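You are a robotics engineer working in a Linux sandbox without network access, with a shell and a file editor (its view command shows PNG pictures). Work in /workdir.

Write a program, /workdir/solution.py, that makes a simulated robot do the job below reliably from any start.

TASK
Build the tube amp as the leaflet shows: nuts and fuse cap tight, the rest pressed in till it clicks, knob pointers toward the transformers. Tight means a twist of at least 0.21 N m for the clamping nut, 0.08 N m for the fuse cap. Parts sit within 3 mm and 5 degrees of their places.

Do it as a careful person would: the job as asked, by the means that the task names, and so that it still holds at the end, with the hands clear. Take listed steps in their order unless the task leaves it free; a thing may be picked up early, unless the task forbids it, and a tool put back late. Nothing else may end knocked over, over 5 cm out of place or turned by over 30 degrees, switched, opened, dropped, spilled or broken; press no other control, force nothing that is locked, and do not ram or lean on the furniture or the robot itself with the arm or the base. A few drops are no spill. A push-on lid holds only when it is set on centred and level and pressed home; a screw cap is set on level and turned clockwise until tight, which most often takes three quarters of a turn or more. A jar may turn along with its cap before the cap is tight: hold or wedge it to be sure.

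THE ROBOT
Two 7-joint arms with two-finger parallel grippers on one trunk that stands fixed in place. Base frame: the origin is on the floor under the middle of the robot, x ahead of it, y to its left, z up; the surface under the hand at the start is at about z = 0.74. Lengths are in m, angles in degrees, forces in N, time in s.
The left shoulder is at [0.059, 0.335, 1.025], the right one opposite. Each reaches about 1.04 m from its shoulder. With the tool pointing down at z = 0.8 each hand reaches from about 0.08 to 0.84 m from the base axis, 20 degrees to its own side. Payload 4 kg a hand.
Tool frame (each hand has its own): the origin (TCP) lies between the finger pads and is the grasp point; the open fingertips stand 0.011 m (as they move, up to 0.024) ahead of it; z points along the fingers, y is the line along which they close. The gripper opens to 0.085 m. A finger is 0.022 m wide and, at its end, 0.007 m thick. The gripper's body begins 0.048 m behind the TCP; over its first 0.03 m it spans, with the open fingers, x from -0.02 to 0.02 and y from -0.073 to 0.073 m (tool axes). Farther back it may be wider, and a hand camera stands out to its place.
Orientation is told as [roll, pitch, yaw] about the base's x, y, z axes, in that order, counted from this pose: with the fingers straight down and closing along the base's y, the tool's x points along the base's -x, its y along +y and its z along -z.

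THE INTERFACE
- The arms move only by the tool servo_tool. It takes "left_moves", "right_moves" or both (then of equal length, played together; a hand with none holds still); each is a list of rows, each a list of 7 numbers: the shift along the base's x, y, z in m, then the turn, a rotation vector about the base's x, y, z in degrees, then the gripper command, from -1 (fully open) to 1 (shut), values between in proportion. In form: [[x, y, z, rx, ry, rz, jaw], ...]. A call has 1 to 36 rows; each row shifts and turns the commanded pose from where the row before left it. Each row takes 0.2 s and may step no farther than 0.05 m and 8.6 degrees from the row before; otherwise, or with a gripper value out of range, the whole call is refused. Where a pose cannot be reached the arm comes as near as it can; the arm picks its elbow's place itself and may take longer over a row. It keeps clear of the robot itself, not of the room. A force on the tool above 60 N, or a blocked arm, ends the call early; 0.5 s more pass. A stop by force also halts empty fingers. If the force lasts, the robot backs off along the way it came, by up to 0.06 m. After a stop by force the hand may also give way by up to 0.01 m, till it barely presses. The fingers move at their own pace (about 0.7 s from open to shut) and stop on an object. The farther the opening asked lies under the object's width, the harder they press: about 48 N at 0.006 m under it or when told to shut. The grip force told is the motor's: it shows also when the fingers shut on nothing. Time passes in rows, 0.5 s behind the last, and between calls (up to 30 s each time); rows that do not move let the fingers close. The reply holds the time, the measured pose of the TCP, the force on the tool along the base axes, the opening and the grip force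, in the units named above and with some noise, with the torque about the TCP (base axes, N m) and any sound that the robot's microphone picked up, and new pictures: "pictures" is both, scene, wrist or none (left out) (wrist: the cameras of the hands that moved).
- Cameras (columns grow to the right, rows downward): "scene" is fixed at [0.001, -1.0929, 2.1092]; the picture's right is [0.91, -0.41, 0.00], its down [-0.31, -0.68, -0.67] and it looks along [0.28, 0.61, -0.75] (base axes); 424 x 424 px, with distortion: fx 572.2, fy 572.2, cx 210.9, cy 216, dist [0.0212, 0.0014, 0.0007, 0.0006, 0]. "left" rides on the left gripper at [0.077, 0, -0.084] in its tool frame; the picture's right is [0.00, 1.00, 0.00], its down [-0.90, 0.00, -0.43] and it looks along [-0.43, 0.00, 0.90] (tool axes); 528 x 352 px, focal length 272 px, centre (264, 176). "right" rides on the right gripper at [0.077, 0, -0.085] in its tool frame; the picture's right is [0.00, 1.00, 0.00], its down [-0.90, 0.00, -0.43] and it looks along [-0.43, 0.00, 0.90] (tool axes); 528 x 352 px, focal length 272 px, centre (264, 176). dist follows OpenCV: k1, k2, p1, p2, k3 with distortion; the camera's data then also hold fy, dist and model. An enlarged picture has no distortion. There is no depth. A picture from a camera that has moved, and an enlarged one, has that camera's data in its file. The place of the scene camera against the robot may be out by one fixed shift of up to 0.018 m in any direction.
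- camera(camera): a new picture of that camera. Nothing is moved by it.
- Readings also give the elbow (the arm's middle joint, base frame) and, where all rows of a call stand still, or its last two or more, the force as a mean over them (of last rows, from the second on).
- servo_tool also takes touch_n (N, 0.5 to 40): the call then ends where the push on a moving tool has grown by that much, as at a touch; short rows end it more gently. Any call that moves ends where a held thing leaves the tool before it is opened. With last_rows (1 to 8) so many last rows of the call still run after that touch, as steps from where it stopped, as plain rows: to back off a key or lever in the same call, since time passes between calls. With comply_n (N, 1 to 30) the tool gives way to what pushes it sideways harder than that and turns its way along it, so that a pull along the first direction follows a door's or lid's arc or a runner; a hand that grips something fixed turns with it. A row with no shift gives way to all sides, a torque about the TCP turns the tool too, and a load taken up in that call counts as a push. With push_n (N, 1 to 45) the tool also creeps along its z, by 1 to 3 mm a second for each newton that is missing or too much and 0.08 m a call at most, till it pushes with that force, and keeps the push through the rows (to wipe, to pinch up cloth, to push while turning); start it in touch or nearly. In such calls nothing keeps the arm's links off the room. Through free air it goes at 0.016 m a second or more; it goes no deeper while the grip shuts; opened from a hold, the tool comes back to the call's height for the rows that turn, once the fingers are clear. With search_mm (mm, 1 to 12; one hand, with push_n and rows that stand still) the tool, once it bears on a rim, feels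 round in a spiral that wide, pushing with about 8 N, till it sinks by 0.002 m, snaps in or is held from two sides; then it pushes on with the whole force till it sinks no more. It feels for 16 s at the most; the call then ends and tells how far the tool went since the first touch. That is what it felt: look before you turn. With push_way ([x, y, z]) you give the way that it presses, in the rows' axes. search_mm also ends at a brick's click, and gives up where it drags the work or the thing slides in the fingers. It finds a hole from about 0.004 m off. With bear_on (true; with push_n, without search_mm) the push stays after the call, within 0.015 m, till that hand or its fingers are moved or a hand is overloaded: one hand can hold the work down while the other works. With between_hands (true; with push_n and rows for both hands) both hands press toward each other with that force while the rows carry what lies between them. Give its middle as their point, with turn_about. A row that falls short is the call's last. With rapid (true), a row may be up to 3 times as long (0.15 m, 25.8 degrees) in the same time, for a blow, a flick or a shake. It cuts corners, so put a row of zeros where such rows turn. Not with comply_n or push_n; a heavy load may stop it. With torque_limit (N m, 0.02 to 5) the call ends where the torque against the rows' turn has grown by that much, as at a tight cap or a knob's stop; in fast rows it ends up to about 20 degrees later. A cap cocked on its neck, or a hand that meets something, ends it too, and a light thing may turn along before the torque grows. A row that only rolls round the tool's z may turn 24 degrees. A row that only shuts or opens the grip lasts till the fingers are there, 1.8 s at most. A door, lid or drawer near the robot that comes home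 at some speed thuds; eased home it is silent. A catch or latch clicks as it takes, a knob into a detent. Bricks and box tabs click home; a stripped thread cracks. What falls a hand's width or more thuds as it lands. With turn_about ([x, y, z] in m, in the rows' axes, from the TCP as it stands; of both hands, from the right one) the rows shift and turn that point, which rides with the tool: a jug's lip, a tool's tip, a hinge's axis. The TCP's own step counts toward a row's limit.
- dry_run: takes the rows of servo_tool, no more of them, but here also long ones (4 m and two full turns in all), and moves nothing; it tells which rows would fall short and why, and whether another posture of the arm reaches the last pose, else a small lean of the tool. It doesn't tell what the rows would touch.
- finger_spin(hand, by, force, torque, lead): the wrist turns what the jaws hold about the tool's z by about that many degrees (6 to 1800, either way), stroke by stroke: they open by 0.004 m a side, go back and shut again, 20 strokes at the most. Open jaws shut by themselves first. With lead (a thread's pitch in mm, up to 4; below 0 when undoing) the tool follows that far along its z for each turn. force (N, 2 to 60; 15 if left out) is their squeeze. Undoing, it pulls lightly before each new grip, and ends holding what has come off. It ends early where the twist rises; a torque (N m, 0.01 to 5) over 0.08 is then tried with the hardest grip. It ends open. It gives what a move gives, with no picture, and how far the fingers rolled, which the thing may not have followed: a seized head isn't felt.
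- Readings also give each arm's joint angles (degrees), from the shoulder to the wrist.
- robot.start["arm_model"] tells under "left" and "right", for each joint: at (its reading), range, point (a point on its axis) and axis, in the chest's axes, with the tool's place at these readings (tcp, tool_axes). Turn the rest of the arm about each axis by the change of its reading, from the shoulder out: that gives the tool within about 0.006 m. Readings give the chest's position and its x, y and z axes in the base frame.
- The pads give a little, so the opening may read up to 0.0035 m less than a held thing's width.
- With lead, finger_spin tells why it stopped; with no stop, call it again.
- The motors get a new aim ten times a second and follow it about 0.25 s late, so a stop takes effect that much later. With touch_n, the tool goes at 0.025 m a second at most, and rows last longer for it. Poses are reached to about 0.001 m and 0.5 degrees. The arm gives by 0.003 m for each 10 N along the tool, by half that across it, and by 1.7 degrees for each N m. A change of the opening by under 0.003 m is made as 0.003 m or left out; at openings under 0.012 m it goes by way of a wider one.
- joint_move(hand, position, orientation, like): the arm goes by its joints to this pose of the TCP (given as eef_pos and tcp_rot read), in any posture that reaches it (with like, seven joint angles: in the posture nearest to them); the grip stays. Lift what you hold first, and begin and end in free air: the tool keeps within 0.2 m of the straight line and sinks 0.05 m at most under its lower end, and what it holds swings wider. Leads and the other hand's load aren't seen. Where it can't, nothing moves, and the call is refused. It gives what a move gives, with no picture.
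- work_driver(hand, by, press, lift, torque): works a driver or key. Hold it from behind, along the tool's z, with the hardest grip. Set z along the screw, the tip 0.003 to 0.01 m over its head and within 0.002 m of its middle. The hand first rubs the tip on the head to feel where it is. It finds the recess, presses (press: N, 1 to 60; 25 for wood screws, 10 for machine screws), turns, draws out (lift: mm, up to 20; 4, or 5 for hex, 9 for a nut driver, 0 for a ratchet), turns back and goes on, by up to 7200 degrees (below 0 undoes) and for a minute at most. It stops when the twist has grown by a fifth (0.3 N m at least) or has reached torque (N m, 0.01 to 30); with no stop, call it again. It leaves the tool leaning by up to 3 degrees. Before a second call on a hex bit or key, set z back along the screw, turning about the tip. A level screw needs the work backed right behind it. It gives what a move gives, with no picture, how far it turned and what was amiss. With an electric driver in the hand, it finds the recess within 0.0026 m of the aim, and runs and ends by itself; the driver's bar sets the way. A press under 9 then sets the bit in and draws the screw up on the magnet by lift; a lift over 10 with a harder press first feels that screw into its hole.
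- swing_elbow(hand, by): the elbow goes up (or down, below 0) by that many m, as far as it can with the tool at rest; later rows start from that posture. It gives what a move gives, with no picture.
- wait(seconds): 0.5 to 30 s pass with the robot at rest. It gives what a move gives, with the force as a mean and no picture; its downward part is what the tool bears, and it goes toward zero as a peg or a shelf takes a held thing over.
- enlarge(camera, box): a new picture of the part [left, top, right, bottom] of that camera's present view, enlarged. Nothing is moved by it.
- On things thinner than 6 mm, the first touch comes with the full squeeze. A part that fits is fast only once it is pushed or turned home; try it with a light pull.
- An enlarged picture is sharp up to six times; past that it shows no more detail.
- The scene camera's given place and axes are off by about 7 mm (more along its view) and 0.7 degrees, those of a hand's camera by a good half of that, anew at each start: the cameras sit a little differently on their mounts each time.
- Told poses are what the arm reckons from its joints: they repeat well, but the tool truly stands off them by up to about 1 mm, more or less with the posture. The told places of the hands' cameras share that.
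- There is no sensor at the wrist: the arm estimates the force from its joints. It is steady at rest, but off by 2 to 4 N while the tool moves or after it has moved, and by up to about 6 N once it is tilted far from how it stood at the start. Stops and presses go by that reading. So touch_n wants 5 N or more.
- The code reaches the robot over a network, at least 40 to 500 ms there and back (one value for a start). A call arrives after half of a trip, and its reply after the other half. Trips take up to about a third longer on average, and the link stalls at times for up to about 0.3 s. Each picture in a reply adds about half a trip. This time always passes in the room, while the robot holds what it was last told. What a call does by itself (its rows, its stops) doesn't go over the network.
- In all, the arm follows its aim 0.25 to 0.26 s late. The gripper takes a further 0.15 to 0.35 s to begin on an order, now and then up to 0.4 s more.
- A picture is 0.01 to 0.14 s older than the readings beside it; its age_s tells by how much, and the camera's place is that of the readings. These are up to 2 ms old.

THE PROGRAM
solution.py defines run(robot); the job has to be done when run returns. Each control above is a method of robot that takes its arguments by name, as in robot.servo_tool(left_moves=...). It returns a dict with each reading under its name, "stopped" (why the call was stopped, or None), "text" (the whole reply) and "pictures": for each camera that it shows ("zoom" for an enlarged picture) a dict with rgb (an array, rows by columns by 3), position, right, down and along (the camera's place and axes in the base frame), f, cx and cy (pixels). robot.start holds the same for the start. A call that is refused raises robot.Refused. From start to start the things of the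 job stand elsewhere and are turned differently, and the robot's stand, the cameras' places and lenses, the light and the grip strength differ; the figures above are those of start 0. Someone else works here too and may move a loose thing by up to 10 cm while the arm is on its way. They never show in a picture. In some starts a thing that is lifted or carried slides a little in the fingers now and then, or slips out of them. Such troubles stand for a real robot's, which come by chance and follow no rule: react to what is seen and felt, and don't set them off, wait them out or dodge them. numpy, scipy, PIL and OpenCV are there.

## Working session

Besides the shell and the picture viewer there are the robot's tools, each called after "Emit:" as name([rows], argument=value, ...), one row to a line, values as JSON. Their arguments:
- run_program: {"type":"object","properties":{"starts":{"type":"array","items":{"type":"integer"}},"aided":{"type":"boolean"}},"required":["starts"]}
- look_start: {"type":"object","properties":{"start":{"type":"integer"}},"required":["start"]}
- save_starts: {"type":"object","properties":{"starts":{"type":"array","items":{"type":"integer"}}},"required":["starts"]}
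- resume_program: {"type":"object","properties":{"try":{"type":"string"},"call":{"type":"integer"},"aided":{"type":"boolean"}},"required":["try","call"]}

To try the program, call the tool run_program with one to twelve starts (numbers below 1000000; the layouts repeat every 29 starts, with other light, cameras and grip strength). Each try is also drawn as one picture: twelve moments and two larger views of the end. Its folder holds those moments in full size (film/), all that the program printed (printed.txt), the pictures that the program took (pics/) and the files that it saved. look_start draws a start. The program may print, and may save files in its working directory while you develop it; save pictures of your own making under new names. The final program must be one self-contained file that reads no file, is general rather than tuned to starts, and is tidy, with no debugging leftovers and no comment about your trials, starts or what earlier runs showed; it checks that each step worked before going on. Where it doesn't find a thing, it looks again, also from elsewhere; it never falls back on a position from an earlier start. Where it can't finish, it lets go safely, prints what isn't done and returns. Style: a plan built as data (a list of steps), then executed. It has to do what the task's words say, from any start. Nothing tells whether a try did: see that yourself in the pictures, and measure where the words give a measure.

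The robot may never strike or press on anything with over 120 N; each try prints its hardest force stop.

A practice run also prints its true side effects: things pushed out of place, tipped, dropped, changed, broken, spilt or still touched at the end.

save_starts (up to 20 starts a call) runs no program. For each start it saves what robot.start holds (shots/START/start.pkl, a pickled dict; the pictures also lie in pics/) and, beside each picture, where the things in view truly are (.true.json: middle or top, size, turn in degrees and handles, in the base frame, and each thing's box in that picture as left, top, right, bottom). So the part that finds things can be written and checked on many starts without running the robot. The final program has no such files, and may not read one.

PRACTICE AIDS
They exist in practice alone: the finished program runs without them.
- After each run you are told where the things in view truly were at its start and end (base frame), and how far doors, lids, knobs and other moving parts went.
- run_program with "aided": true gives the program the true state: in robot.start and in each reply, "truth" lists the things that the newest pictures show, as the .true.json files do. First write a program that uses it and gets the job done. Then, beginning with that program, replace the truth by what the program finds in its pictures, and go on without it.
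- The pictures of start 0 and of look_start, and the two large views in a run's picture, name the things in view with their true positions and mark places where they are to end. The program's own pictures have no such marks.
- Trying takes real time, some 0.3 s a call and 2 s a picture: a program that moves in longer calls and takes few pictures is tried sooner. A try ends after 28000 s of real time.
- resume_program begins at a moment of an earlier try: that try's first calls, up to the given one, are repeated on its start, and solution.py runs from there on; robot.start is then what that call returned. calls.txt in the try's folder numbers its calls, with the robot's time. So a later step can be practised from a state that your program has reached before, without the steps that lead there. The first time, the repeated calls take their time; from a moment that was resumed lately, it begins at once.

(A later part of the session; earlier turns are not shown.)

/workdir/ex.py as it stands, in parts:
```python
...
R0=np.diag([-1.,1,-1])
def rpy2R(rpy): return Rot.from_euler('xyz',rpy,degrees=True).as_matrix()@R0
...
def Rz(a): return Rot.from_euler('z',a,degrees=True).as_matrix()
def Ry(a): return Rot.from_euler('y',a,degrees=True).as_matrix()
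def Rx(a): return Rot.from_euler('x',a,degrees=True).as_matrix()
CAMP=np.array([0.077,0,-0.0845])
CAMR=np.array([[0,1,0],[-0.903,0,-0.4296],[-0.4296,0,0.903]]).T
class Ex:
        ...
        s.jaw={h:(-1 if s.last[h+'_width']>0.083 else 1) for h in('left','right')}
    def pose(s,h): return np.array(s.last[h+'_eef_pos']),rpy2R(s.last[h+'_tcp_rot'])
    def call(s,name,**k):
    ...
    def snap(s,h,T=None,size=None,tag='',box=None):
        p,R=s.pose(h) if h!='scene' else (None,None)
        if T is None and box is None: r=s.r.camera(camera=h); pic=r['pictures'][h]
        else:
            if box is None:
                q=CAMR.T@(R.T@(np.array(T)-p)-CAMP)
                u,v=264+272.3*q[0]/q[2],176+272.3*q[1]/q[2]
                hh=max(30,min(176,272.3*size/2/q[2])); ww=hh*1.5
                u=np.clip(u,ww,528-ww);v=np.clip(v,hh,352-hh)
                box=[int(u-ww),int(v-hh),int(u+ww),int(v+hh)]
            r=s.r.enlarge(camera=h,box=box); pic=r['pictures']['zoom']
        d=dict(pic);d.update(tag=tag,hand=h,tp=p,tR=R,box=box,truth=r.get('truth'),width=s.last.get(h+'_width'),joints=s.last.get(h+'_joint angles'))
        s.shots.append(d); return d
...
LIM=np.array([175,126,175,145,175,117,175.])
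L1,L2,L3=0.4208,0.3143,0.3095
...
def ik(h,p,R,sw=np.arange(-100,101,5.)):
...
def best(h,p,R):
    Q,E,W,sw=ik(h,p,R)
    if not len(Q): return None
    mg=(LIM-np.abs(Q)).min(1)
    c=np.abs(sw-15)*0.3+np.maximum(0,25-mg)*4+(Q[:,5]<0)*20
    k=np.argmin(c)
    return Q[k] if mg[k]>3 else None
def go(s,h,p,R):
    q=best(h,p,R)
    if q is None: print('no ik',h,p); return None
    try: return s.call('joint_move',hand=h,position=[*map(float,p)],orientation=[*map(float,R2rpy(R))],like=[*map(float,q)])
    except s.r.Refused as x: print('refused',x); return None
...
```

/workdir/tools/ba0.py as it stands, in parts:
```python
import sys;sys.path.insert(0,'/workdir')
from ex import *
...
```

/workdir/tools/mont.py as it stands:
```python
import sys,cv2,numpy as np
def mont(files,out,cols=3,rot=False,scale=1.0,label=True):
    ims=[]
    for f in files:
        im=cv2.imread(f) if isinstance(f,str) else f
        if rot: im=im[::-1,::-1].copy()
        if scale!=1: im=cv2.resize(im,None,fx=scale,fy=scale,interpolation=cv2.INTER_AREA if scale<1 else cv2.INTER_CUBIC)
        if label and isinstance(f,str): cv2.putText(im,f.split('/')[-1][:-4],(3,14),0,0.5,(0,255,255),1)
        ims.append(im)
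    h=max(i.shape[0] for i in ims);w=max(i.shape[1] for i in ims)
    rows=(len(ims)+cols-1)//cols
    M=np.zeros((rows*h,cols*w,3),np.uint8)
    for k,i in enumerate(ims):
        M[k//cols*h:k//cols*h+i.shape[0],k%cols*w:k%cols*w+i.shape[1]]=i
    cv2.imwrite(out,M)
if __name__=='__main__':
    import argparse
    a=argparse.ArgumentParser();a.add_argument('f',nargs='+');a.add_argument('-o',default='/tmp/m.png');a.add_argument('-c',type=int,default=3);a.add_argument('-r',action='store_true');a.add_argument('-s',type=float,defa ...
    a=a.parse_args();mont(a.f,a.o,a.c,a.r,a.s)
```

View /tmp/m.png

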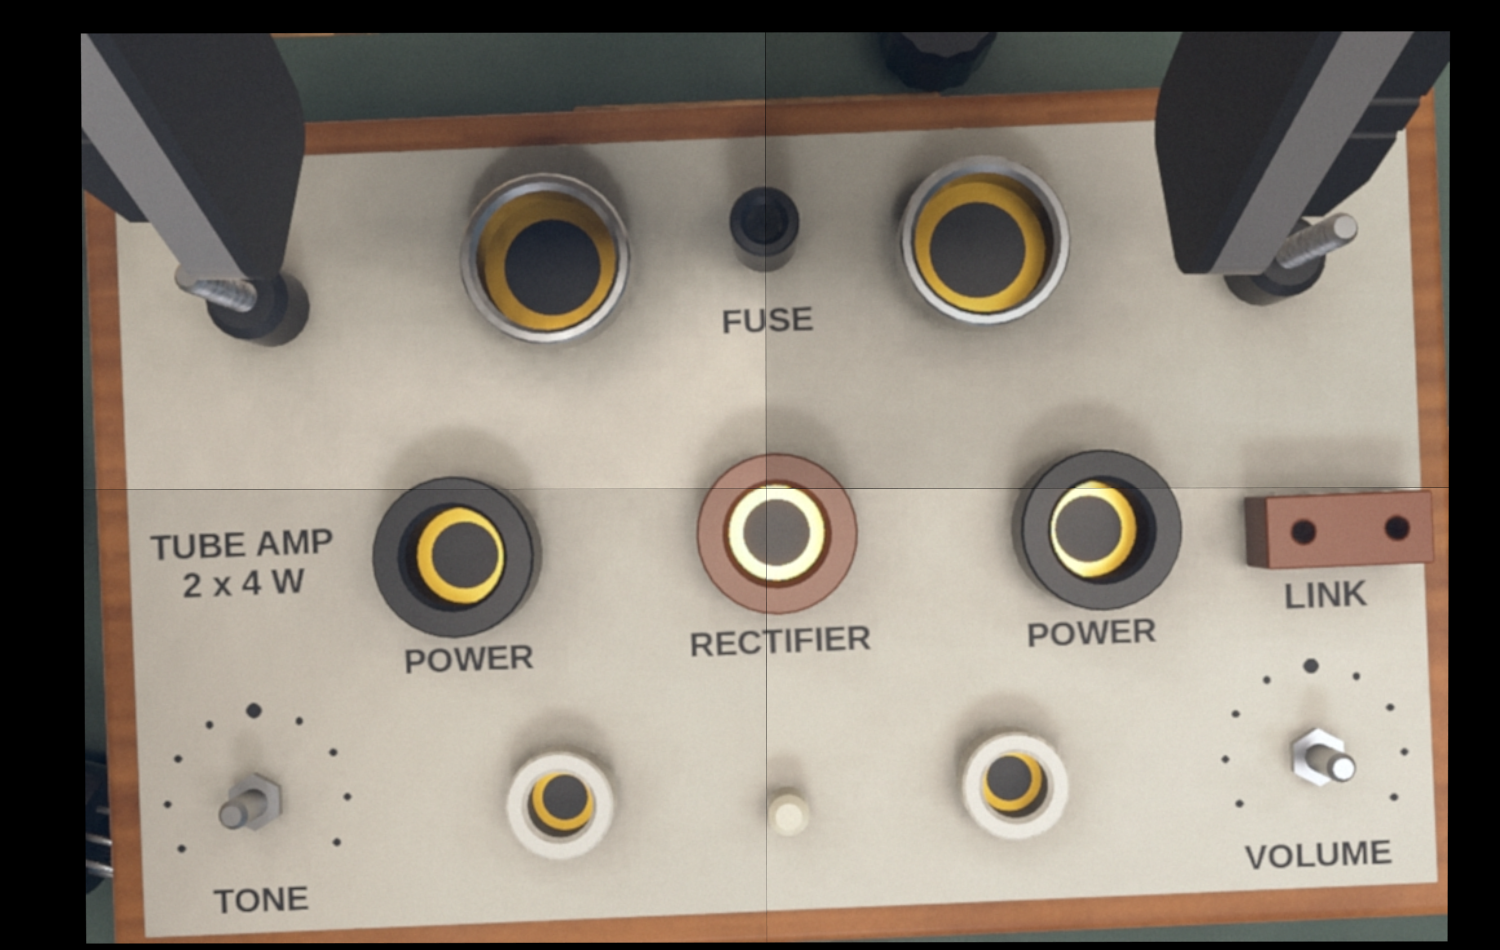

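```bash
cd /workdir; cat > collect1.py <<'EOF'
import sys,os,time
sys.path.insert(0,'/workdir')
from ex import *
import cv2
SG={'left':1,'right':-1}
def pose_of(v):   # x,y,z (TCP), yaw, pitch, side
    return np.array(v[:3]),Rz(v[3])@Rx(v[5])@Ry(v[4])@R0
class Col:
    def __init__(s,robot):
        s.r=robot; s.f=open('data.pkl','wb'); s.last=robot.start; s.n=0
        s.v={h:np.r_[robot.start[h+'_eef_pos'],0,0,0] for h in SG}
        s.cam={}
        pickle.dump({'truth':robot.start['truth']},s.f)
    def put(s,pic,**k):
        d={a:b for a,b in pic.items() if a!='rgb'}; d['png']=cv2.imencode('.png',pic['rgb'],[cv2.IMWRITE_PNG_COMPRESSION,1])[1]; d.update(k)
        pickle.dump(d,s.f); s.f.flush(); s.n+=1
    def to(s,tag,settle=4,**tg):
        n=1
        for h,v in tg.items():
            d=np.array(v)-s.v[h]; n=max(n,np.linalg.norm(d[:3])/0.042,np.linalg.norm(d[3:])/7.5)
        n=int(np.ceil(n)); rows={}
        for h,v in tg.items():
            P=[pose_of(s.v[h]+(np.array(v)-s.v[h])*k/n) for k in range(n+1)]
            P[0]=(np.array(s.last[h+'_eef_pos']),rpy2R(s.last[h+'_tcp_rot']))
            rr=[]
            for a,b in zip(P,P[1:]):
                d=b[0]-a[0];w=Rot.from_matrix(b[1]@a[1].T).as_rotvec(degrees=True)
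                d*=min(1,0.049/max(1e-9,np.linalg.norm(d)));w*=min(1,8.5/max(1e-9,np.linalg.norm(w)))
                rr.append([*map(float,d),*map(float,w),-1])
            rows[h+'_moves']=rr+[[0,0,0,0,0,0,-1]]*settle; s.v[h]=np.array(v,float)
        N=n+settle
        for k in range(0,N,36):
            last=k+36>=N
            r=s.r.servo_tool(**{a:b[k:k+36] for a,b in rows.items()},**({'pictures':'wrist'} if last and tag else {}))
            s.last=r
            if r['stopped']: print('STOP',r['stopped'])
        if tag:
            for h in tg:
                if h in r['pictures']:
                    s.cam[h]=r['pictures'][h]
                    s.put(r['pictures'][h],hand=h,tag=tag,tp=r[h+'_eef_pos'],trot=r[h+'_tcp_rot'],joints=r[h+'_joint angles'],width=r[h+'_width'],box=None)
    def zoom(s,h,u,v,k,tag):
        w,hh=264/k,176/k; u=np.clip(u,w,528-w);v=np.clip(v,hh,352-hh)
        box=[int(u-w),int(v-hh),int(u+w),int(v+hh)]
        s.put(s.r.enlarge(camera=h,box=box)['pictures']['zoom'],hand=h,tag=tag,box=box)
    def uv(s,h,T):
        c=s.cam[h];d=np.array(T)-c['position'];z=d@c['along']
        return 264+272.3*(d@c['right'])/z,176+272.3*(d@c['down'])/z,z
def run(robot):
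    t0=time.time()
    c=Col(robot); rng=np.random.default_rng(int(os.getcwd().split('start')[-1]))
    tr=robot.start['truth']; fu=[t for t in tr if t['name']=='cartridge fuse'][0]
    psi=fu['yaw']+90; Q=Rz(psi); O=np.array(fu['centre'])-Q@[0.005,0.194,0]; O[2]=0
    W=lambda x,y,z:O+Q@[x,y,z]
    park={h:[0.36,O[1]+0.42*SG[h],1.05,0,0,0] for h in SG}
    c.to('ov',**park)
    for h in SG:
        for i,(yaw,pitch,z) in enumerate([(0,0,.94),(85,0,.94),(170,0,.94),(255,0,.94),(170,28,.93),(85,-25,.92),(0,25,.94)]):
            R=Rz(yaw*SG[h])@Ry(pitch)@R0
            p=W(0,0,0.80)-R[:,2]*(z-0.80)/-R[2,2]
            if pitch>0: p=W(0,0,z)+Rz(yaw*SG[h])@[0.045,0,0]
            c.to('cal',settle=6,**{h:[*p,yaw*SG[h],pitch,0]})
            u,v,_=c.uv(h,W(0,0,0.8)); c.zoom(h,u,v,1.8,'calz')
            if i in(0,2):
                c.zoom(h,150,265,3,'finger');c.zoom(h,378,265,3,'finger')
        c.to(None,**{h:park[h]})
    print('cal',time.time()-t0,c.last['t'])
    N=20
    cells=[(x,y) for j,y in enumerate(np.linspace(0,1,4)) for x in (np.linspace(0,1,5) if j%2 else np.linspace(1,0,5))]
    cnt=np.zeros(len(tr))
    for i,(a,b) in enumerate(cells):
        tg={}
        for h in SG:
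            for _ in range(200):
                y=(0.08+0.33*b if h=='left' else -0.36+0.30*b)+rng.uniform(-.03,.03)
                x=-0.18+0.36*a+rng.uniform(-.03,.03)
                yaw=np.clip(c.v[h][3]*SG[h]+rng.uniform(-100,100),-10,280)*SG[h]
                if i==0: yaw=rng.uniform(0,200)*SG[h]
                pitch=rng.uniform(-22,28); side=rng.uniform(-12,12)
                R=Rz(yaw)@Rx(side)@Ry(pitch)@R0
                ray=R@CAMR@[0,-0.17,1]; zc=rng.uniform(0.99,1.07)
                cam=W(x,y,0.765)-ray*(zc-0.765)/-ray[2]; p=cam-R@CAMP
                loc=Q.T@(p-O); lc=Q.T@(cam-O)
                q=best(h,p,R)
                if p[2]<0.9 or max(loc[0],lc[0])>0.19 or lc[1]>0.52 or q is None or (LIM-abs(q)).min()<10 or q[3]<15: continue
                if h=='right' and 'left' in tg:
                    pl,Rl=pose_of(tg['left'])
                    if min(pl[1],(pl-0.31*Rl[:,2])[1],(pl+Rl@CAMP)[1])-max(p[1],(p-0.31*R[:,2])[1],cam[1])<0.2: continue
                tg[h]=[*p,yaw,pitch,side]; break
        if not tg: continue
        c.to('wide',**tg)
        for h in tg:
            cand=[]
            for k,t in enumerate(tr):
                u,v,z=c.uv(h,t['centre'])
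                if z>0.05 and z<0.4 and 30<u<498 and 25<v<(215 if abs(u-264)>80 else 320): cand.append((cnt[k]+rng.random(),k,u,v,z))
            used=[]
            for _,k,u,v,z in sorted(cand):
                if len(used)>=2: break
                if any(abs(u-a)<70 and abs(v-b)<45 for a,b in used): continue
                used.append((u,v)); cnt[k]+=1
                c.zoom(h,u+rng.uniform(-12,12),v+rng.uniform(-8,8),np.clip(z/272.3/rng.uniform(0.00032,0.0005),1.6,4),'zoom')
            if h=='right': c.zoom(h,rng.uniform(130,400),rng.uniform(90,150),2,'zoom')
    print('done',time.time()-t0,c.last['t'],c.n)
EOF
cat > solution.py <<'EOF'
import sys
sys.path.insert(0,'/workdir')
from collect1 import run
EOF
```

```text
(no output)
```

Emit:
run_program(starts=[0,1,2,3,4,5], aided=true)

```text
start 0: the program ran to its end; ended at 181 s after 153 calls; force stops 0; side effects: none; picture: runs/007_start0/film.png
truly, at the start (base frame, m): ring transformer middle [0.373, 0.309, 0.762], turned 57.0 degrees; ring transformer middle [0.441, -0.011, 0.765], turned 114.0 degrees; cartridge fuse middle [0.592, 0.162, 0.768], turned -84.0 degrees; clamping nut middle [0.364, 0.215, 0.754], turned 97.0 degrees; can capacitor middle [0.712, -0.205, 0.766], turned 29.0 degrees; power tube middle [0.617, 0.294, 0.767], turned 8.0 degrees; small tube middle [0.522, 0.294, 0.762], turned -52.0 degrees; tube shield middle [0.515, -0.344, 0.766], turned 94.0 degrees; pointer knob middle [0.516, -0.22, 0.762], turned 8.0 degrees; clamping nut middle [0.371, 0.118, 0.754], turned 107.0 degrees; can capacitor middle [0.476, -0.296, 0.766], turned 98.0 degrees; power tube middle [0.412, 0.059, 0.767], turned -48.0 degrees; small tube middle [0.476, 0.244,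 0.762], turned -150.0 degrees; tube shield middle [0.729, -0.341, 0.766], turned 135.0 degrees; pointer knob middle [0.585, -0.307, 0.762], turned -84.0 degrees; rectifier tube middle [0.795, 0.214, 0.757], turned 167.0 degrees
truly, at the end (base frame, m): ring transformer middle [0.373, 0.309, 0.762], turned 57.0 degrees; ring transformer middle [0.441, -0.011, 0.765], turned 114.0 degrees; cartridge fuse middle [0.592, 0.162, 0.768], turned -84.0 degrees; clamping nut middle [0.364, 0.215, 0.754], turned 97.0 degrees; can capacitor middle [0.712, -0.205, 0.766], turned 29.0 degrees; power tube middle [0.617, 0.294, 0.767], turned 8.0 degrees; small tube middle [0.522, 0.294, 0.762], turned -52.0 degrees; tube shield middle [0.515, -0.344, 0.766], turned 94.0 degrees; pointer knob middle [0.516, -0.22, 0.762], turned 8.0 degrees; can capacitor middle [0.476, -0.296, 0.766], turned 98.0 degrees; small tube middle [0.476, 0.244, 0.762], turned -150.0 degrees; tube shield middle [0.729, -0.341, 0.766], turned 135.0 degrees; pointer knob middle [0.585, -0.307, 0.762], turned -84.0 degrees; rectifier tube middle [0.795, 0.214, 0.757], turned 167.0 degrees; fuse cap middle [0.475, -0.12, 0.765], turned 147.0 degrees; lamp jewel middle [0.461, -0.229, 0.76], turned -1.0 degrees
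cal 120.30800557136536 82.2
STOP stopped in row 6 (left hand): the arm was blocked (upper arm on something outside); the commanded pose is now the measured one
STOP stopped in row 2 (left hand): the arm was blocked (upper arm on something outside); the commanded pose is now the measured one
STOP stopped in row 5 (left hand): the arm was blocked (upper arm on something outside); the commanded pose is now the measured one
done 288.84891510009766 180.5 172

start 1: the program ran to its end; ended at 141 s after 150 calls; force stops 0; side effects: pressed on wallx+ with the arm or base; picture: runs/007_start1/film.png
truly, at the start (base frame, m): ring transformer middle [0.446, 0.436, 0.765], turned -83.0 degrees; ring transformer middle [0.4, 0.116, 0.765], turned 148.0 degrees; cartridge fuse middle [0.538, 0.333, 0.768], turned -83.0 degrees; clamping nut middle [0.344, 0.45, 0.76], turned 115.0 degrees; can capacitor middle [0.564, -0.139, 0.766], turned 65.0 degrees; power tube middle [0.598, 0.465, 0.795], turned -83.0 degrees; small tube middle [0.403, 0.506, 0.75], turned 73.0 degrees; tube shield middle [0.675, 0.036, 0.766], turned -155.0 degrees; pointer knob middle [0.36, -0.095, 0.754], turned 96.0 degrees; clamping nut middle [0.328, 0.187, 0.754], turned 99.0 degrees; can capacitor middle [0.39, -0.149, 0.766], turned -39.0 degrees; power tube middle [0.707, 0.341, 0.755], turned 167.0 degrees; small tube middle [0.49, 0.524, 0.75], turned -62.0 degrees; tube shield middle [0.679, -0.076, 0.766], turned -105.0 degrees; pointer knob middle [0.628, -0.11, 0.762], turned 160.0 degrees; rectifier tube middle [0.673, 0.429, 0.757], turned -13.0 degrees
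truly, at the end (base frame, m): ring transformer middle [0.446, 0.436, 0.765], turned -83.0 degrees; ring transformer middle [0.4, 0.116, 0.765], turned 148.0 degrees; cartridge fuse middle [0.538, 0.333, 0.768], turned -83.0 degrees; clamping nut middle [0.344, 0.45, 0.76], turned 115.0 degrees; can capacitor middle [0.564, -0.139, 0.766], turned 65.0 degrees; power tube middle [0.598, 0.465, 0.795], turned -83.0 degrees; small tube middle [0.403, 0.506, 0.75], turned 73.0 degrees; tube shield middle [0.675, 0.036, 0.766], turned -155.0 degrees; pointer knob middle [0.36, -0.095, 0.754], turned 96.0 degrees; clamping nut middle [0.328, 0.187, 0.754], turned 99.0 degrees; can capacitor middle [0.39, -0.149, 0.766], turned -39.0 degrees; power tube middle [0.707, 0.341, 0.755], turned 167.0 degrees; small tube middle [0.49, 0.524, 0.75], turned -62.0 degrees; tube shield middle [0.679, -0.076, 0.766], turned -105.0 degrees; pointer knob middle [0.628, -0.11, 0.762], turned 160.0 degrees; rectifier tube middle [0.673, 0.429, 0.757], turned -13.0 degrees
STOP stopped in row 5 (left hand): the arm was blocked (upper arm on something outside); the commanded pose is now the measured one
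STOP stopped in row 2 (left hand): the arm was blocked (upper arm on something outside); the commanded pose is now the measured one
STOP stopped in row 11 (left hand): the arm was blocked; the commanded pose is now the measured one
cal 98.03803133964539 67.3
STOP stopped in row 2 (left hand): the arm was blocked; the commanded pose is now the measured one
STOP stopped in row 10 (left hand): the arm was blocked (upper arm on something outside); the commanded pose is now the measured one
STOP stopped in row 7 (left hand): the arm was blocked (upper arm on something outside); the commanded pose is now the measured one
STOP stopped in row 3 (left hand): the arm was blocked (upper arm on something outside); the commanded pose is now the measured one
STOP stopped in row 2 (left hand): the arm was blocked (upper arm on something outside); the commanded pose is now the measured one
STOP stopped in row 7 (left hand): the arm was blocked (upper arm on something outside); the commanded pose is now the measured one
done 242.13460564613342 140.5 169

start 2: the program ran to its end; ended at 168 s after 156 calls; force stops 0; side effects: none; picture: runs/007_start2/film.png
truly, at the start (base frame, m): ring transformer middle [0.342, 0.305, 0.762], turned 154.0 degrees; ring transformer middle [0.347, 0.007, 0.765], turned 90.0 degrees; cartridge fuse middle [0.523, 0.149, 0.768], turned -85.0 degrees; clamping nut middle [0.315, 0.214, 0.76], turned -169.0 degrees; can capacitor middle [0.39, -0.189, 0.766], turned -26.0 degrees; power tube middle [0.734, 0.311, 0.754], turned -1.0 degrees; small tube middle [0.375, 0.196, 0.762], turned 152.0 degrees; tube shield middle [0.653, -0.1, 0.765], turned -21.0 degrees; pointer knob middle [0.5, -0.411, 0.762], turned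 28.0 degrees; clamping nut middle [0.303, 0.147, 0.754], turned -34.0 degrees; can capacitor middle [0.582, -0.312, 0.766], turned -59.0 degrees; power tube middle [0.676, 0.107, 0.755], turned -3.0 degrees; small tube middle [0.384, 0.349, 0.75], turned -55.0 degrees; tube shield middle [0.666, -0.343, 0.765], turned -84.0 degrees; pointer knob middle [0.413, -0.307, 0.762], turned -54.0 degrees; rectifier tube middle [0.592, 0.217, 0.802], turned -85.0 degrees
truly, at the end (base frame, m): ring transformer middle [0.342, 0.305, 0.762], turned 154.0 degrees; ring transformer middle [0.347, 0.007, 0.765], turned 90.0 degrees; clamping nut middle [0.315, 0.214, 0.76], turned -169.0 degrees; can capacitor middle [0.39, -0.189, 0.766], turned -26.0 degrees; power tube middle [0.734, 0.311, 0.754], turned -1.0 degrees; small tube middle [0.375, 0.196, 0.762], turned 152.0 degrees; tube shield middle [0.653, -0.1, 0.765], turned -21.0 degrees; clamping nut middle [0.303, 0.147, 0.754], turned -34.0 degrees; power tube middle [0.676, 0.107, 0.755], turned -3.0 degrees; small tube middle [0.384, 0.349, 0.75], turned -55.0 degrees; pointer knob middle [0.413, -0.307, 0.762], turned -54.0 degrees; rectifier tube middle [0.592, 0.217, 0.802], turned -85.0 degrees; lamp jewel middle [0.364, -0.126, 0.76], turned -38.0 degrees; bridging link middle [0.64, -0.236, 0.758], turned 43.0 degrees; amplifier chassis middle [0.524, -0.052, 0.795], turned -85.0 degrees; tube amp project board middle [0.494, -0.054, 0.752], turned -85.0 degrees
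cal 121.62456941604614 82.3
STOP stopped in row 7 (left hand): the arm was blocked (upper arm on something outside); the commanded pose is now the measured one
STOP stopped in row 2 (left hand): the arm was blocked; the commanded pose is now the measured one
STOP stopped in row 4 (left hand): the arm was blocked (upper arm on something outside); the commanded pose is now the measured one
STOP stopped in row 4 (left hand): the arm was blocked (upper arm on something outside); the commanded pose is now the measured one
STOP stopped in row 2 (left hand): the arm was blocked (upper arm on something outside); the commanded pose is now the measured one
STOP stopped in row 4 (left hand): the arm was blocked; the commanded pose is now the measured one
STOP stopped in row 3 (left hand): the arm was blocked; the commanded pose is now the measured one
done 279.7711281776428 166.8 175

start 3: the program ran to its end; ended at 178 s after 148 calls; force stops 0; side effects: none; picture: runs/007_start3/film.png
truly, at the start (base frame, m): ring transformer middle [0.363, 0.359, 0.762], turned -120.0 degrees; ring transformer middle [0.333, 0.065, 0.761], turned -105.0 degrees; cartridge fuse middle [0.541, 0.205, 0.768], turned -84.0 degrees; clamping nut middle [0.436, 0.296, 0.76], turned 90.0 degrees; can capacitor middle [0.666, -0.31, 0.776], turned -84.0 degrees; power tube middle [0.566, 0.324, 0.767], turned 10.0 degrees; small tube middle [0.487, 0.337, 0.762], turned -38.0 degrees; tube shield middle [0.417, -0.299, 0.766], turned 15.0 degrees; pointer knob middle [0.412, -0.185, 0.762], turned -159.0 degrees; clamping nut middle [0.473, 0.247, 0.76], turned 125.0 degrees; can capacitor middle [0.565, -0.332, 0.766], turned 49.0 degrees; power tube middle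 [0.717, 0.052, 0.754], turned -172.0 degrees; small tube middle [0.535, 0.267, 0.784], turned -84.0 degrees; tube shield middle [0.68, -0.263, 0.766], turned -8.0 degrees; pointer knob middle [0.348, -0.075, 0.755], turned 100.0 degrees; rectifier tube middle [0.61, 0.274, 0.802], turned -84.0 degrees
truly, at the end (base frame, m): ring transformer middle [0.363, 0.359, 0.762], turned -120.0 degrees; ring transformer middle [0.333, 0.065, 0.761], turned -105.0 degrees; cartridge fuse middle [0.541, 0.205, 0.768], turned -84.0 degrees; clamping nut middle [0.436, 0.296, 0.76], turned 90.0 degrees; can capacitor middle [0.666, -0.31, 0.776], turned -84.0 degrees; power tube middle [0.566, 0.324, 0.767], turned 10.0 degrees; small tube middle [0.487, 0.337, 0.762], turned -38.0 degrees; tube shield middle [0.417, -0.299, 0.766], turned 15.0 degrees; pointer knob middle [0.412, -0.185, 0.762], turned -159.0 degrees; clamping nut middle [0.473, 0.247, 0.76], turned 125.0 degrees; can capacitor middle [0.565, -0.332, 0.766], turned 49.0 degrees; power tube middle [0.717, 0.052, 0.754], turned -172.0 degrees; small tube middle [0.535, 0.267, 0.784], turned -84.0 degrees; tube shield middle [0.68, -0.263, 0.766], turned -8.0 degrees; pointer knob middle [0.348, -0.075, 0.755], turned 100.0 degrees; rectifier tube middle [0.61, 0.274, 0.802], turned -84.0 degrees
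cal 114.7755606174469 80.5
done 279.9110288619995 177.2 167

start 4: the program ran to its end; ended at 169 s after 153 calls; force stops 0; side effects: none; picture: runs/007_start4/film.png
truly, at the start (base frame, m): ring transformer middle [0.374, 0.397, 0.765], turned 84.0 degrees; ring transformer middle [0.259, 0.244, 0.762], turned 89.0 degrees; cartridge fuse middle [0.475, 0.253, 0.768], turned -93.0 degrees; clamping nut middle [0.297, 0.368, 0.76], turned -14.0 degrees; can capacitor middle [0.286, -0.106, 0.766], turned -86.0 degrees; power tube middle [0.556, 0.373, 0.795], turned -93.0 degrees; small tube middle [0.387, 0.332, 0.762], turned 20.0 degrees; tube shield middle [0.43, -0.152, 0.766], turned -5.0 degrees; pointer knob middle [0.575, -0.277, 0.756], turned -56.0 degrees; clamping nut middle [0.265, 0.078, 0.76], turned 172.0 degrees; can capacitor middle [0.302, -0.063, 0.766], turned -111.0 degrees; power tube middle [0.55, 0.249, 0.795], turned -93.0 degrees; small tube middle [0.629, 0.389, 0.75], turned 8.0 degrees; tube shield middle [0.293, -0.165, 0.766], turned -118.0 degrees; pointer knob middle [0.5, -0.132, 0.762], turned -22.0 degrees; rectifier tube middle [0.515, 0.308, 0.77], turned 36.0 degrees
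truly, at the end (base frame, m): ring transformer middle [0.374, 0.397, 0.765], turned 84.0 degrees; ring transformer middle [0.259, 0.244, 0.762], turned 89.0 degrees; cartridge fuse middle [0.475, 0.253, 0.768], turned -93.0 degrees; clamping nut middle [0.297, 0.368, 0.76], turned -14.0 degrees; can capacitor middle [0.286, -0.106, 0.766], turned -86.0 degrees; power tube middle [0.556, 0.373, 0.795], turned -93.0 degrees; small tube middle [0.387, 0.332, 0.762], turned 20.0 degrees; tube shield middle [0.43, -0.152, 0.766], turned -5.0 degrees; pointer knob middle [0.575, -0.277, 0.756], turned -56.0 degrees; clamping nut middle [0.265, 0.078, 0.76], turned 172.0 degrees; can capacitor middle [0.302, -0.063, 0.766], turned -111.0 degrees; power tube middle [0.55, 0.249, 0.795], turned -93.0 degrees; small tube middle [0.629, 0.389, 0.75], turned 8.0 degrees; tube shield middle [0.293, -0.165, 0.766], turned -118.0 degrees; pointer knob middle [0.5, -0.132, 0.762], turned -22.0 degrees; rectifier tube middle [0.515, 0.308, 0.77], turned 36.0 degrees
STOP stopped in row 12 (left hand): the arm was blocked; the commanded pose is now the measured one
cal 109.11145687103271 78.2
done 268.1870348453522 168.2 172

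start 5: the program ran to its end; ended at 183 s after 151 calls; force stops 0; side effects: none; picture: runs/007_start5/film.png
truly, at the start (base frame, m): ring transformer middle [0.496, 0.335, 0.765], turned -95.0 degrees; ring transformer middle [0.397, 0.142, 0.765], turned -91.0 degrees; cartridge fuse middle [0.566, 0.216, 0.768], turned -95.0 degrees; clamping nut middle [0.39, 0.334, 0.76], turned -174.0 degrees; can capacitor middle [0.636, -0.257, 0.766], turned -60.0 degrees; power tube middle [0.612, 0.33, 0.767], turned -4.0 degrees; small tube middle [0.45, 0.441, 0.75], turned -92.0 degrees; tube shield middle [0.424, -0.397, 0.754], turned 100.0 degrees; pointer knob middle [0.49, -0.151, 0.762], turned 177.0 degrees; clamping nut middle [0.366, 0.049, 0.76], turned -170.0 degrees; can capacitor middle [0.463, -0.201, 0.766], turned 80.0 degrees; power tube middle [0.49, 0.244, 0.767], turned 23.0 degrees; small tube middle [0.653, 0.482, 0.75], turned -90.0 degrees; tube shield middle [0.398, -0.078, 0.766], turned -128.0 degrees; pointer knob middle [0.385, -0.278, 0.762], turned -15.0 degrees; rectifier tube middle [0.718, 0.272, 0.757], turned -4.0 degrees
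truly, at the end (base frame, m): ring transformer middle [0.496, 0.335, 0.765], turned -95.0 degrees; ring transformer middle [0.397, 0.142, 0.765], turned -91.0 degrees; cartridge fuse middle [0.566, 0.216, 0.768], turned -95.0 degrees; can capacitor middle [0.636, -0.257, 0.766], turned -60.0 degrees; power tube middle [0.612, 0.33, 0.767], turned -4.0 degrees; small tube middle [0.45, 0.441, 0.75], turned -92.0 degrees; tube shield middle [0.424, -0.397, 0.754], turned 100.0 degrees; pointer knob middle [0.49, -0.151, 0.762], turned 177.0 degrees; clamping nut middle [0.366, 0.049, 0.76], turned -170.0 degrees; can capacitor middle [0.463, -0.201, 0.766], turned 80.0 degrees; power tube middle [0.49, 0.244, 0.767], turned 23.0 degrees; small tube middle [0.653, 0.482, 0.75], turned -90.0 degrees; tube shield middle [0.398, -0.078, 0.766], turned -128.0 degrees; pointer knob middle [0.385, -0.278, 0.762], turned -15.0 degrees; rectifier tube middle [0.718, 0.272, 0.757], turned -4.0 degrees; fuse cap middle [0.343, -0.235, 0.765], turned -85.0 degrees
cal 121.59971785545349 83.6
STOP stopped in row 3 (left hand): the arm was blocked (upper arm on something outside); the commanded pose is now the measured one
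STOP stopped in row 2 (left hand): the arm was blocked; the commanded pose is now the measured one
STOP stopped in row 3 (left hand): the arm was blocked (upper arm on something outside); the commanded pose is now the measured one
done 289.9379184246063 180.5 170
```

```bash
cd /workdir; cat > tools/dat.py <<'EOF'
import pickle,cv2,glob,numpy as np
def load(path,img=True):
    out=[]
    with open(path,'rb') as f:
        head=pickle.load(f)
        while True:
            try: d=pickle.load(f)
            except EOFError: break
            if not img: d.pop('png')
            out.append(d)
    return head,out
def rgb(d): return cv2.imdecode(d['png'],1)
EOF
python3 - <<'EOF'
import sys;sys.path+=['/workdir','/workdir/tools']
from ex import *
from dat import *
np.set_printoptions(precision=2,suppress=True,linewidth=200)
def elbow(q,s):
    R=Rz(-s*q[0])@Ry(q[1]); return np.array([.06,.33*s,1.0247])+R[:,2]*L1
for st in (0,1):
    hd,D=load(f'runs/007_start{st}/data.pkl',False)
    for d in D:
        if 'joints' in d and d['hand']=='left':
            q=np.array(d['joints']);E=elbow(q,1)
            Q,EE,W,sw=ik('left',d['tp'],rpy2R(d['trot']),np.arange(-150,150,1.))
            print(d['tag'],np.round(d['tp'],2),np.round(d['trot']).astype(int),q.astype(int),E,sw[np.linalg.norm(EE-E,axis=1).argmin()] if len(sw) else None)
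EOF
```

```text
ov [0.36 0.39 1.05] [0 0 0] [-85  13 -86 103  13  75 175] [0.07 0.43 1.43] 20.0
cal [ 0.61 -0.03  0.94] [0 0 0] [ 21  60 -46  38  38  90 131] [0.4  0.2  1.24] 43.0
cal [ 0.61 -0.03  0.94] [ 0  0 85] [ 24  58 -34  37  28  89  51] [0.39 0.18 1.25] 31.0
cal [ 0.61 -0.03  0.94] [  0   0 170] [ 27  55 -20  38  16  87 -30] [0.37 0.17 1.26] 18.0
cal [ 0.61 -0.03  0.94] [   0    0 -105] [  32   54   -4   39    3   86 -109] [0.35 0.15 1.27] 4.0
cal [ 0.56 -0.02  0.93] [  0  28 170] [ 35  33 -11  90  36  38 -59] [0.25 0.2  1.38] 7.0
cal [ 0.59 -0.07  0.92] [  0 -10 109] [ 38  73 -30   3  35 111  32] [0.38 0.08 1.15] None
cal [ 0.59 -0.07  0.92] [  0 -10 109] [ 38  73 -30   2  35 112  33] [0.37 0.08 1.14] None
wide [0.67 0.04 0.96] [  6   6 -78] [  32   58   14   28   -4   93 -126] [0.36 0.14 1.25] -13.0
wide [0.65 0.05 0.95] [  -8    4 -164] [ 29  57   2  31   6  93 -44] [0.37 0.16 1.25] -2.0
wide [0.58 0.1  0.9 ] [  -5  -11 -158] [ 20  51  -2  53  -2  86 -43] [0.37 0.21 1.29] 2.0
wide [0.58 0.1  0.91] [  4   5 114] [  6  43 -26  73  12  65  34] [0.35 0.3  1.33] 19.0
wide [0.5  0.08 0.91] [  8   1 102] [  9  42 -29  77  13  70  39] [0.34 0.28 1.34] 21.0
wide [0.37 0.09 0.97] [-16 -15  52] [ 17  11 -39 116  35  49  51] [0.14 0.31 1.44] 9.0
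wide [0.51 0.2  0.92] [-6 10 58] [-21  36 -47  95  19  55  92] [0.29 0.42 1.36] 29.0
wide [0.62 0.22 0.96] [  6   6 112] [ -6  44 -29  61  12  79  50] [0.35 0.36 1.32] 22.0
wide [0.69 0.19 0.94] [  4   1 136] [  3  54 -20  42  12  85  27] [0.4  0.31 1.27] 18.0
wide [0.72 0.18 0.91] [ -6  12 141] [  5  48 -16  60  15  59  17] [0.37 0.3  1.31] 13.0
wide [0.72 0.3  0.92] [-4 -1 78] [ -7  55 -29  48  25  77  88] [0.4  0.38 1.27] 26.0
wide [0.67 0.32 0.91] [-8 15 88] [-26  49 -38  68  14  62  85] [0.35 0.47 1.3 ] 31.0
wide [0.66 0.32 0.91] [-8 15 91] [-26  47 -38  72  13  59  82] [0.34 0.47 1.31] 29.0
wide [0.6  0.31 0.92] [-8 19 99] [-29  36 -33  90   2  47  81] [0.28 0.45 1.36] 21.0
wide [0.57 0.27 0.93] [ 20  -7 164] [-10  43 -13  70  -8  79  16] [0.34 0.38 1.33] 10.0
wide [0.55 0.35 0.97] [ 15 -13 151] [-11  43 -12  59   1  97  27] [0.35 0.39 1.33] 10.0
wide [0.51 0.32 0.96] [ 16 -12  91] [ -5  37 -23  75  21  89  66] [0.32 0.36 1.36] 16.0
wide [0.63 0.3  1.  ] [ 11 -12 100] [  1  51 -19  39  22 105  66] [0.39 0.32 1.28] 17.0
wide [0.6  0.43 0.9 ] [  2  16 156] [-30  34 -19  92   0  43  38] [0.26 0.45 1.37] 12.0
wide [0.68 0.43 0.91] [  5  17 169] [-22  41 -15  75  -2  50  25] [0.31 0.44 1.34] 11.0
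ov [0.38 0.47 1.07] [0 0 0] [ 98 -45  69  97  42  99 151] [0.1  0.63 1.32] 70.0
cal [0.38 0.48 1.06] [ 2  0 -1] [ 96 -43  72  98  42  96 156] [0.09 0.62 1.33] 65.0
cal [0.41 0.44 1.05] [ 0  0 85] [ 99 -22  97  98  22  79  88] [0.09 0.49 1.41] 31.0
cal [0.43 0.4  1.03] [  0   0 170] [122 -14 125  98  12  73  10] [0.12 0.42 1.43] 16.0
cal [0.45 0.36 1.02] [   0    0 -105] [144 -14 144  98   8  70 -77] [0.14 0.39 1.43] 11.0
cal [0.43 0.32 0.99] [  0  28 170] [135   7 149 129 -26  33  42] [0.02 0.29 1.44] -6.0
cal [0.48 0.22 0.97] [  0 -25  85] [173 -38 122  90  48  90  35] [0.32 0.36 1.35] 37.0
cal [0.55 0.23 0.97] [ 0 25  0] [165 -64 102  50  47 117 140] [0.43 0.43 1.2 ] 72.0
wide [0.41 0.48 1.04] [ 1  3 -1] [103 -45  79  96  44  96 155] [0.13 0.62 1.32] 65.0
wide [0.43 0.48 0.99] [-5 11  7] [111 -50  93  88  40  95 153] [0.18 0.63 1.3 ] 62.0
wide [0.37 0.44 0.99] [10  9 63] [108 -32 103 102  26  84 105] [0.13 0.54 1.38] 39.0
wide [0.28 0.33 1.03] [ 8  6 -7] [103 -29  61 118  28  88 135] [0.11 0.53 1.39] 43.0
wide [0.28 0.4  0.98] [-11  18  50] [ 74 -40  76 121  19  73 120] [-0.01  0.59  1.35] 55.0
wide [0.3  0.41 0.98] [-11  16  31] [ 85 -40  82 114  22  78 134] [0.04 0.6  1.34] 54.0
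wide [0.38 0.42 0.96] [  4   9 107] [104 -22 114 111  12  62  78] [0.1  0.49 1.41] 26.0
wide [0.53 0.35 0.96] [-9  3 50] [127 -40 108  95  33  66 105] [0.23 0.55 1.35] 45.0
wide [0.61 0.28 0.93] [ -3 -14  90] [168 -45 135  75  44  77  53] [0.35 0.39 1.32] 34.0
wide [0.68 0.38 0.94] [  4  24 149] [138 -44 133  79  16  50  31] [0.28 0.52 1.32] 35.0
wide [0.61 0.4  0.98] [ -5 -18  63] [145 -36 125  87  49  66  87] [0.27 0.47 1.36] 35.0
wide [0.64 0.48 0.95] [-3  2  0] [139 -59 111  55  50  93 169] [0.34 0.57 1.24] 62.0
wide [0.46 0.43 0.96] [ -5 -14   8] [ 99 -37  90 114  44  55 146] [0.1  0.59 1.36] 48.0
wide [0.51 0.44 0.94] [ -6  26 -12] [141 -60 112  65  44 109 171] [0.34 0.56 1.23] 59.0
wide [0.41 0.42 0.92] [ 4 18 -9] [128 -46 107 100  44  87 155] [0.25 0.57 1.31] 50.0
wide [0.3  0.5  0.97] [ 3 -5 27] [ 67 -27  76 123  35  64 144] [-0.01  0.51  1.4 ] 38.0
wide [0.42 0.51 0.94] [  8   0 -10] [103 -40  96 111  52  71 163] [0.12 0.6  1.34] 49.0
wide [0.44 0.53 0.94] [  6  -4 -11] [101 -43  96 108  53  70 168] [0.12 0.62 1.33] 53.0
wide [0.45 0.54 0.94] [  5  -5 -11] [101 -44  97 105  51  69 171] [0.12 0.62 1.33] 52.0
wide [0.52 0.54 0.98] [  9 -11 -15] [105 -46  92  97  57  73 172] [0.14 0.63 1.31] 59.0
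```

```bash
cd /workdir; ls runs/007_start0/film; python3 tools/mont.py shots/13/pics/000_scene.png shots/6/pics/000_scene.png  runs/007_start0/film/08* runs/007_start0/film/09* runs/007_start1/film/01* shots/4/pics/000_scene.png -c 3 -s 1.3; cat shots/13/pics/000_scene.json; grep -n . runs/007_start0/calls.txt | sed -n 100,125p | tr '\n' ';'
```

```text
00_0s.png
01_14s.png
02_34s.png
03_48s.png
04_59s.png
05_82s.png
06_100s.png
07_111s.png
08_126s.png
09_143s.png
10_169s.png
11_181s.png
{"position": [-0.2586, -1.7971, 1.9544], "right": [0.9236, -0.3834, 0.0], "down": [-0.1969, -0.4742, -0.8581], "along": [0.329, 0.7925, -0.5135], "f": 572.2, "cx": 210.9, "cy": 216.0, "fy": 572.2, "dist": [0.0212, 0.0014, 0.0007, 0.0006, 0], "model": "radial", "age_s": 0.089}100:100 140.6 s enlarge;101:101 140.8 s enlarge;102:102 141.1 s enlarge;103:103 141.4 s enlarge;104:104 143.2 s servo_tool;105:105 143.6 s enlarge;106:106 143.8 s enlarge;107:107 144.1 s enlarge;108:108 144.4 s enlarge;109:109 144.8 s enlarge;110:110 145.9 s servo_tool;111:111 146.3 s enlarge;112:112 146.6 s enlarge;113:113 146.8 s enlarge;114:114 147.1 s enlarge;115:115 147.4 s enlarge;116:116 149.9 s servo_tool;117:117 150.3 s enlarge;118:118 150.6 s enlarge;119:119 150.9 s enlarge;120:120 151.2 s enlarge;121:121 151.5 s enlarge;122:122 155.4 s servo_tool;123:123 155.7 s enlarge;124:124 156.0 s enlarge;125:125 156.3 s enlarge;
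```

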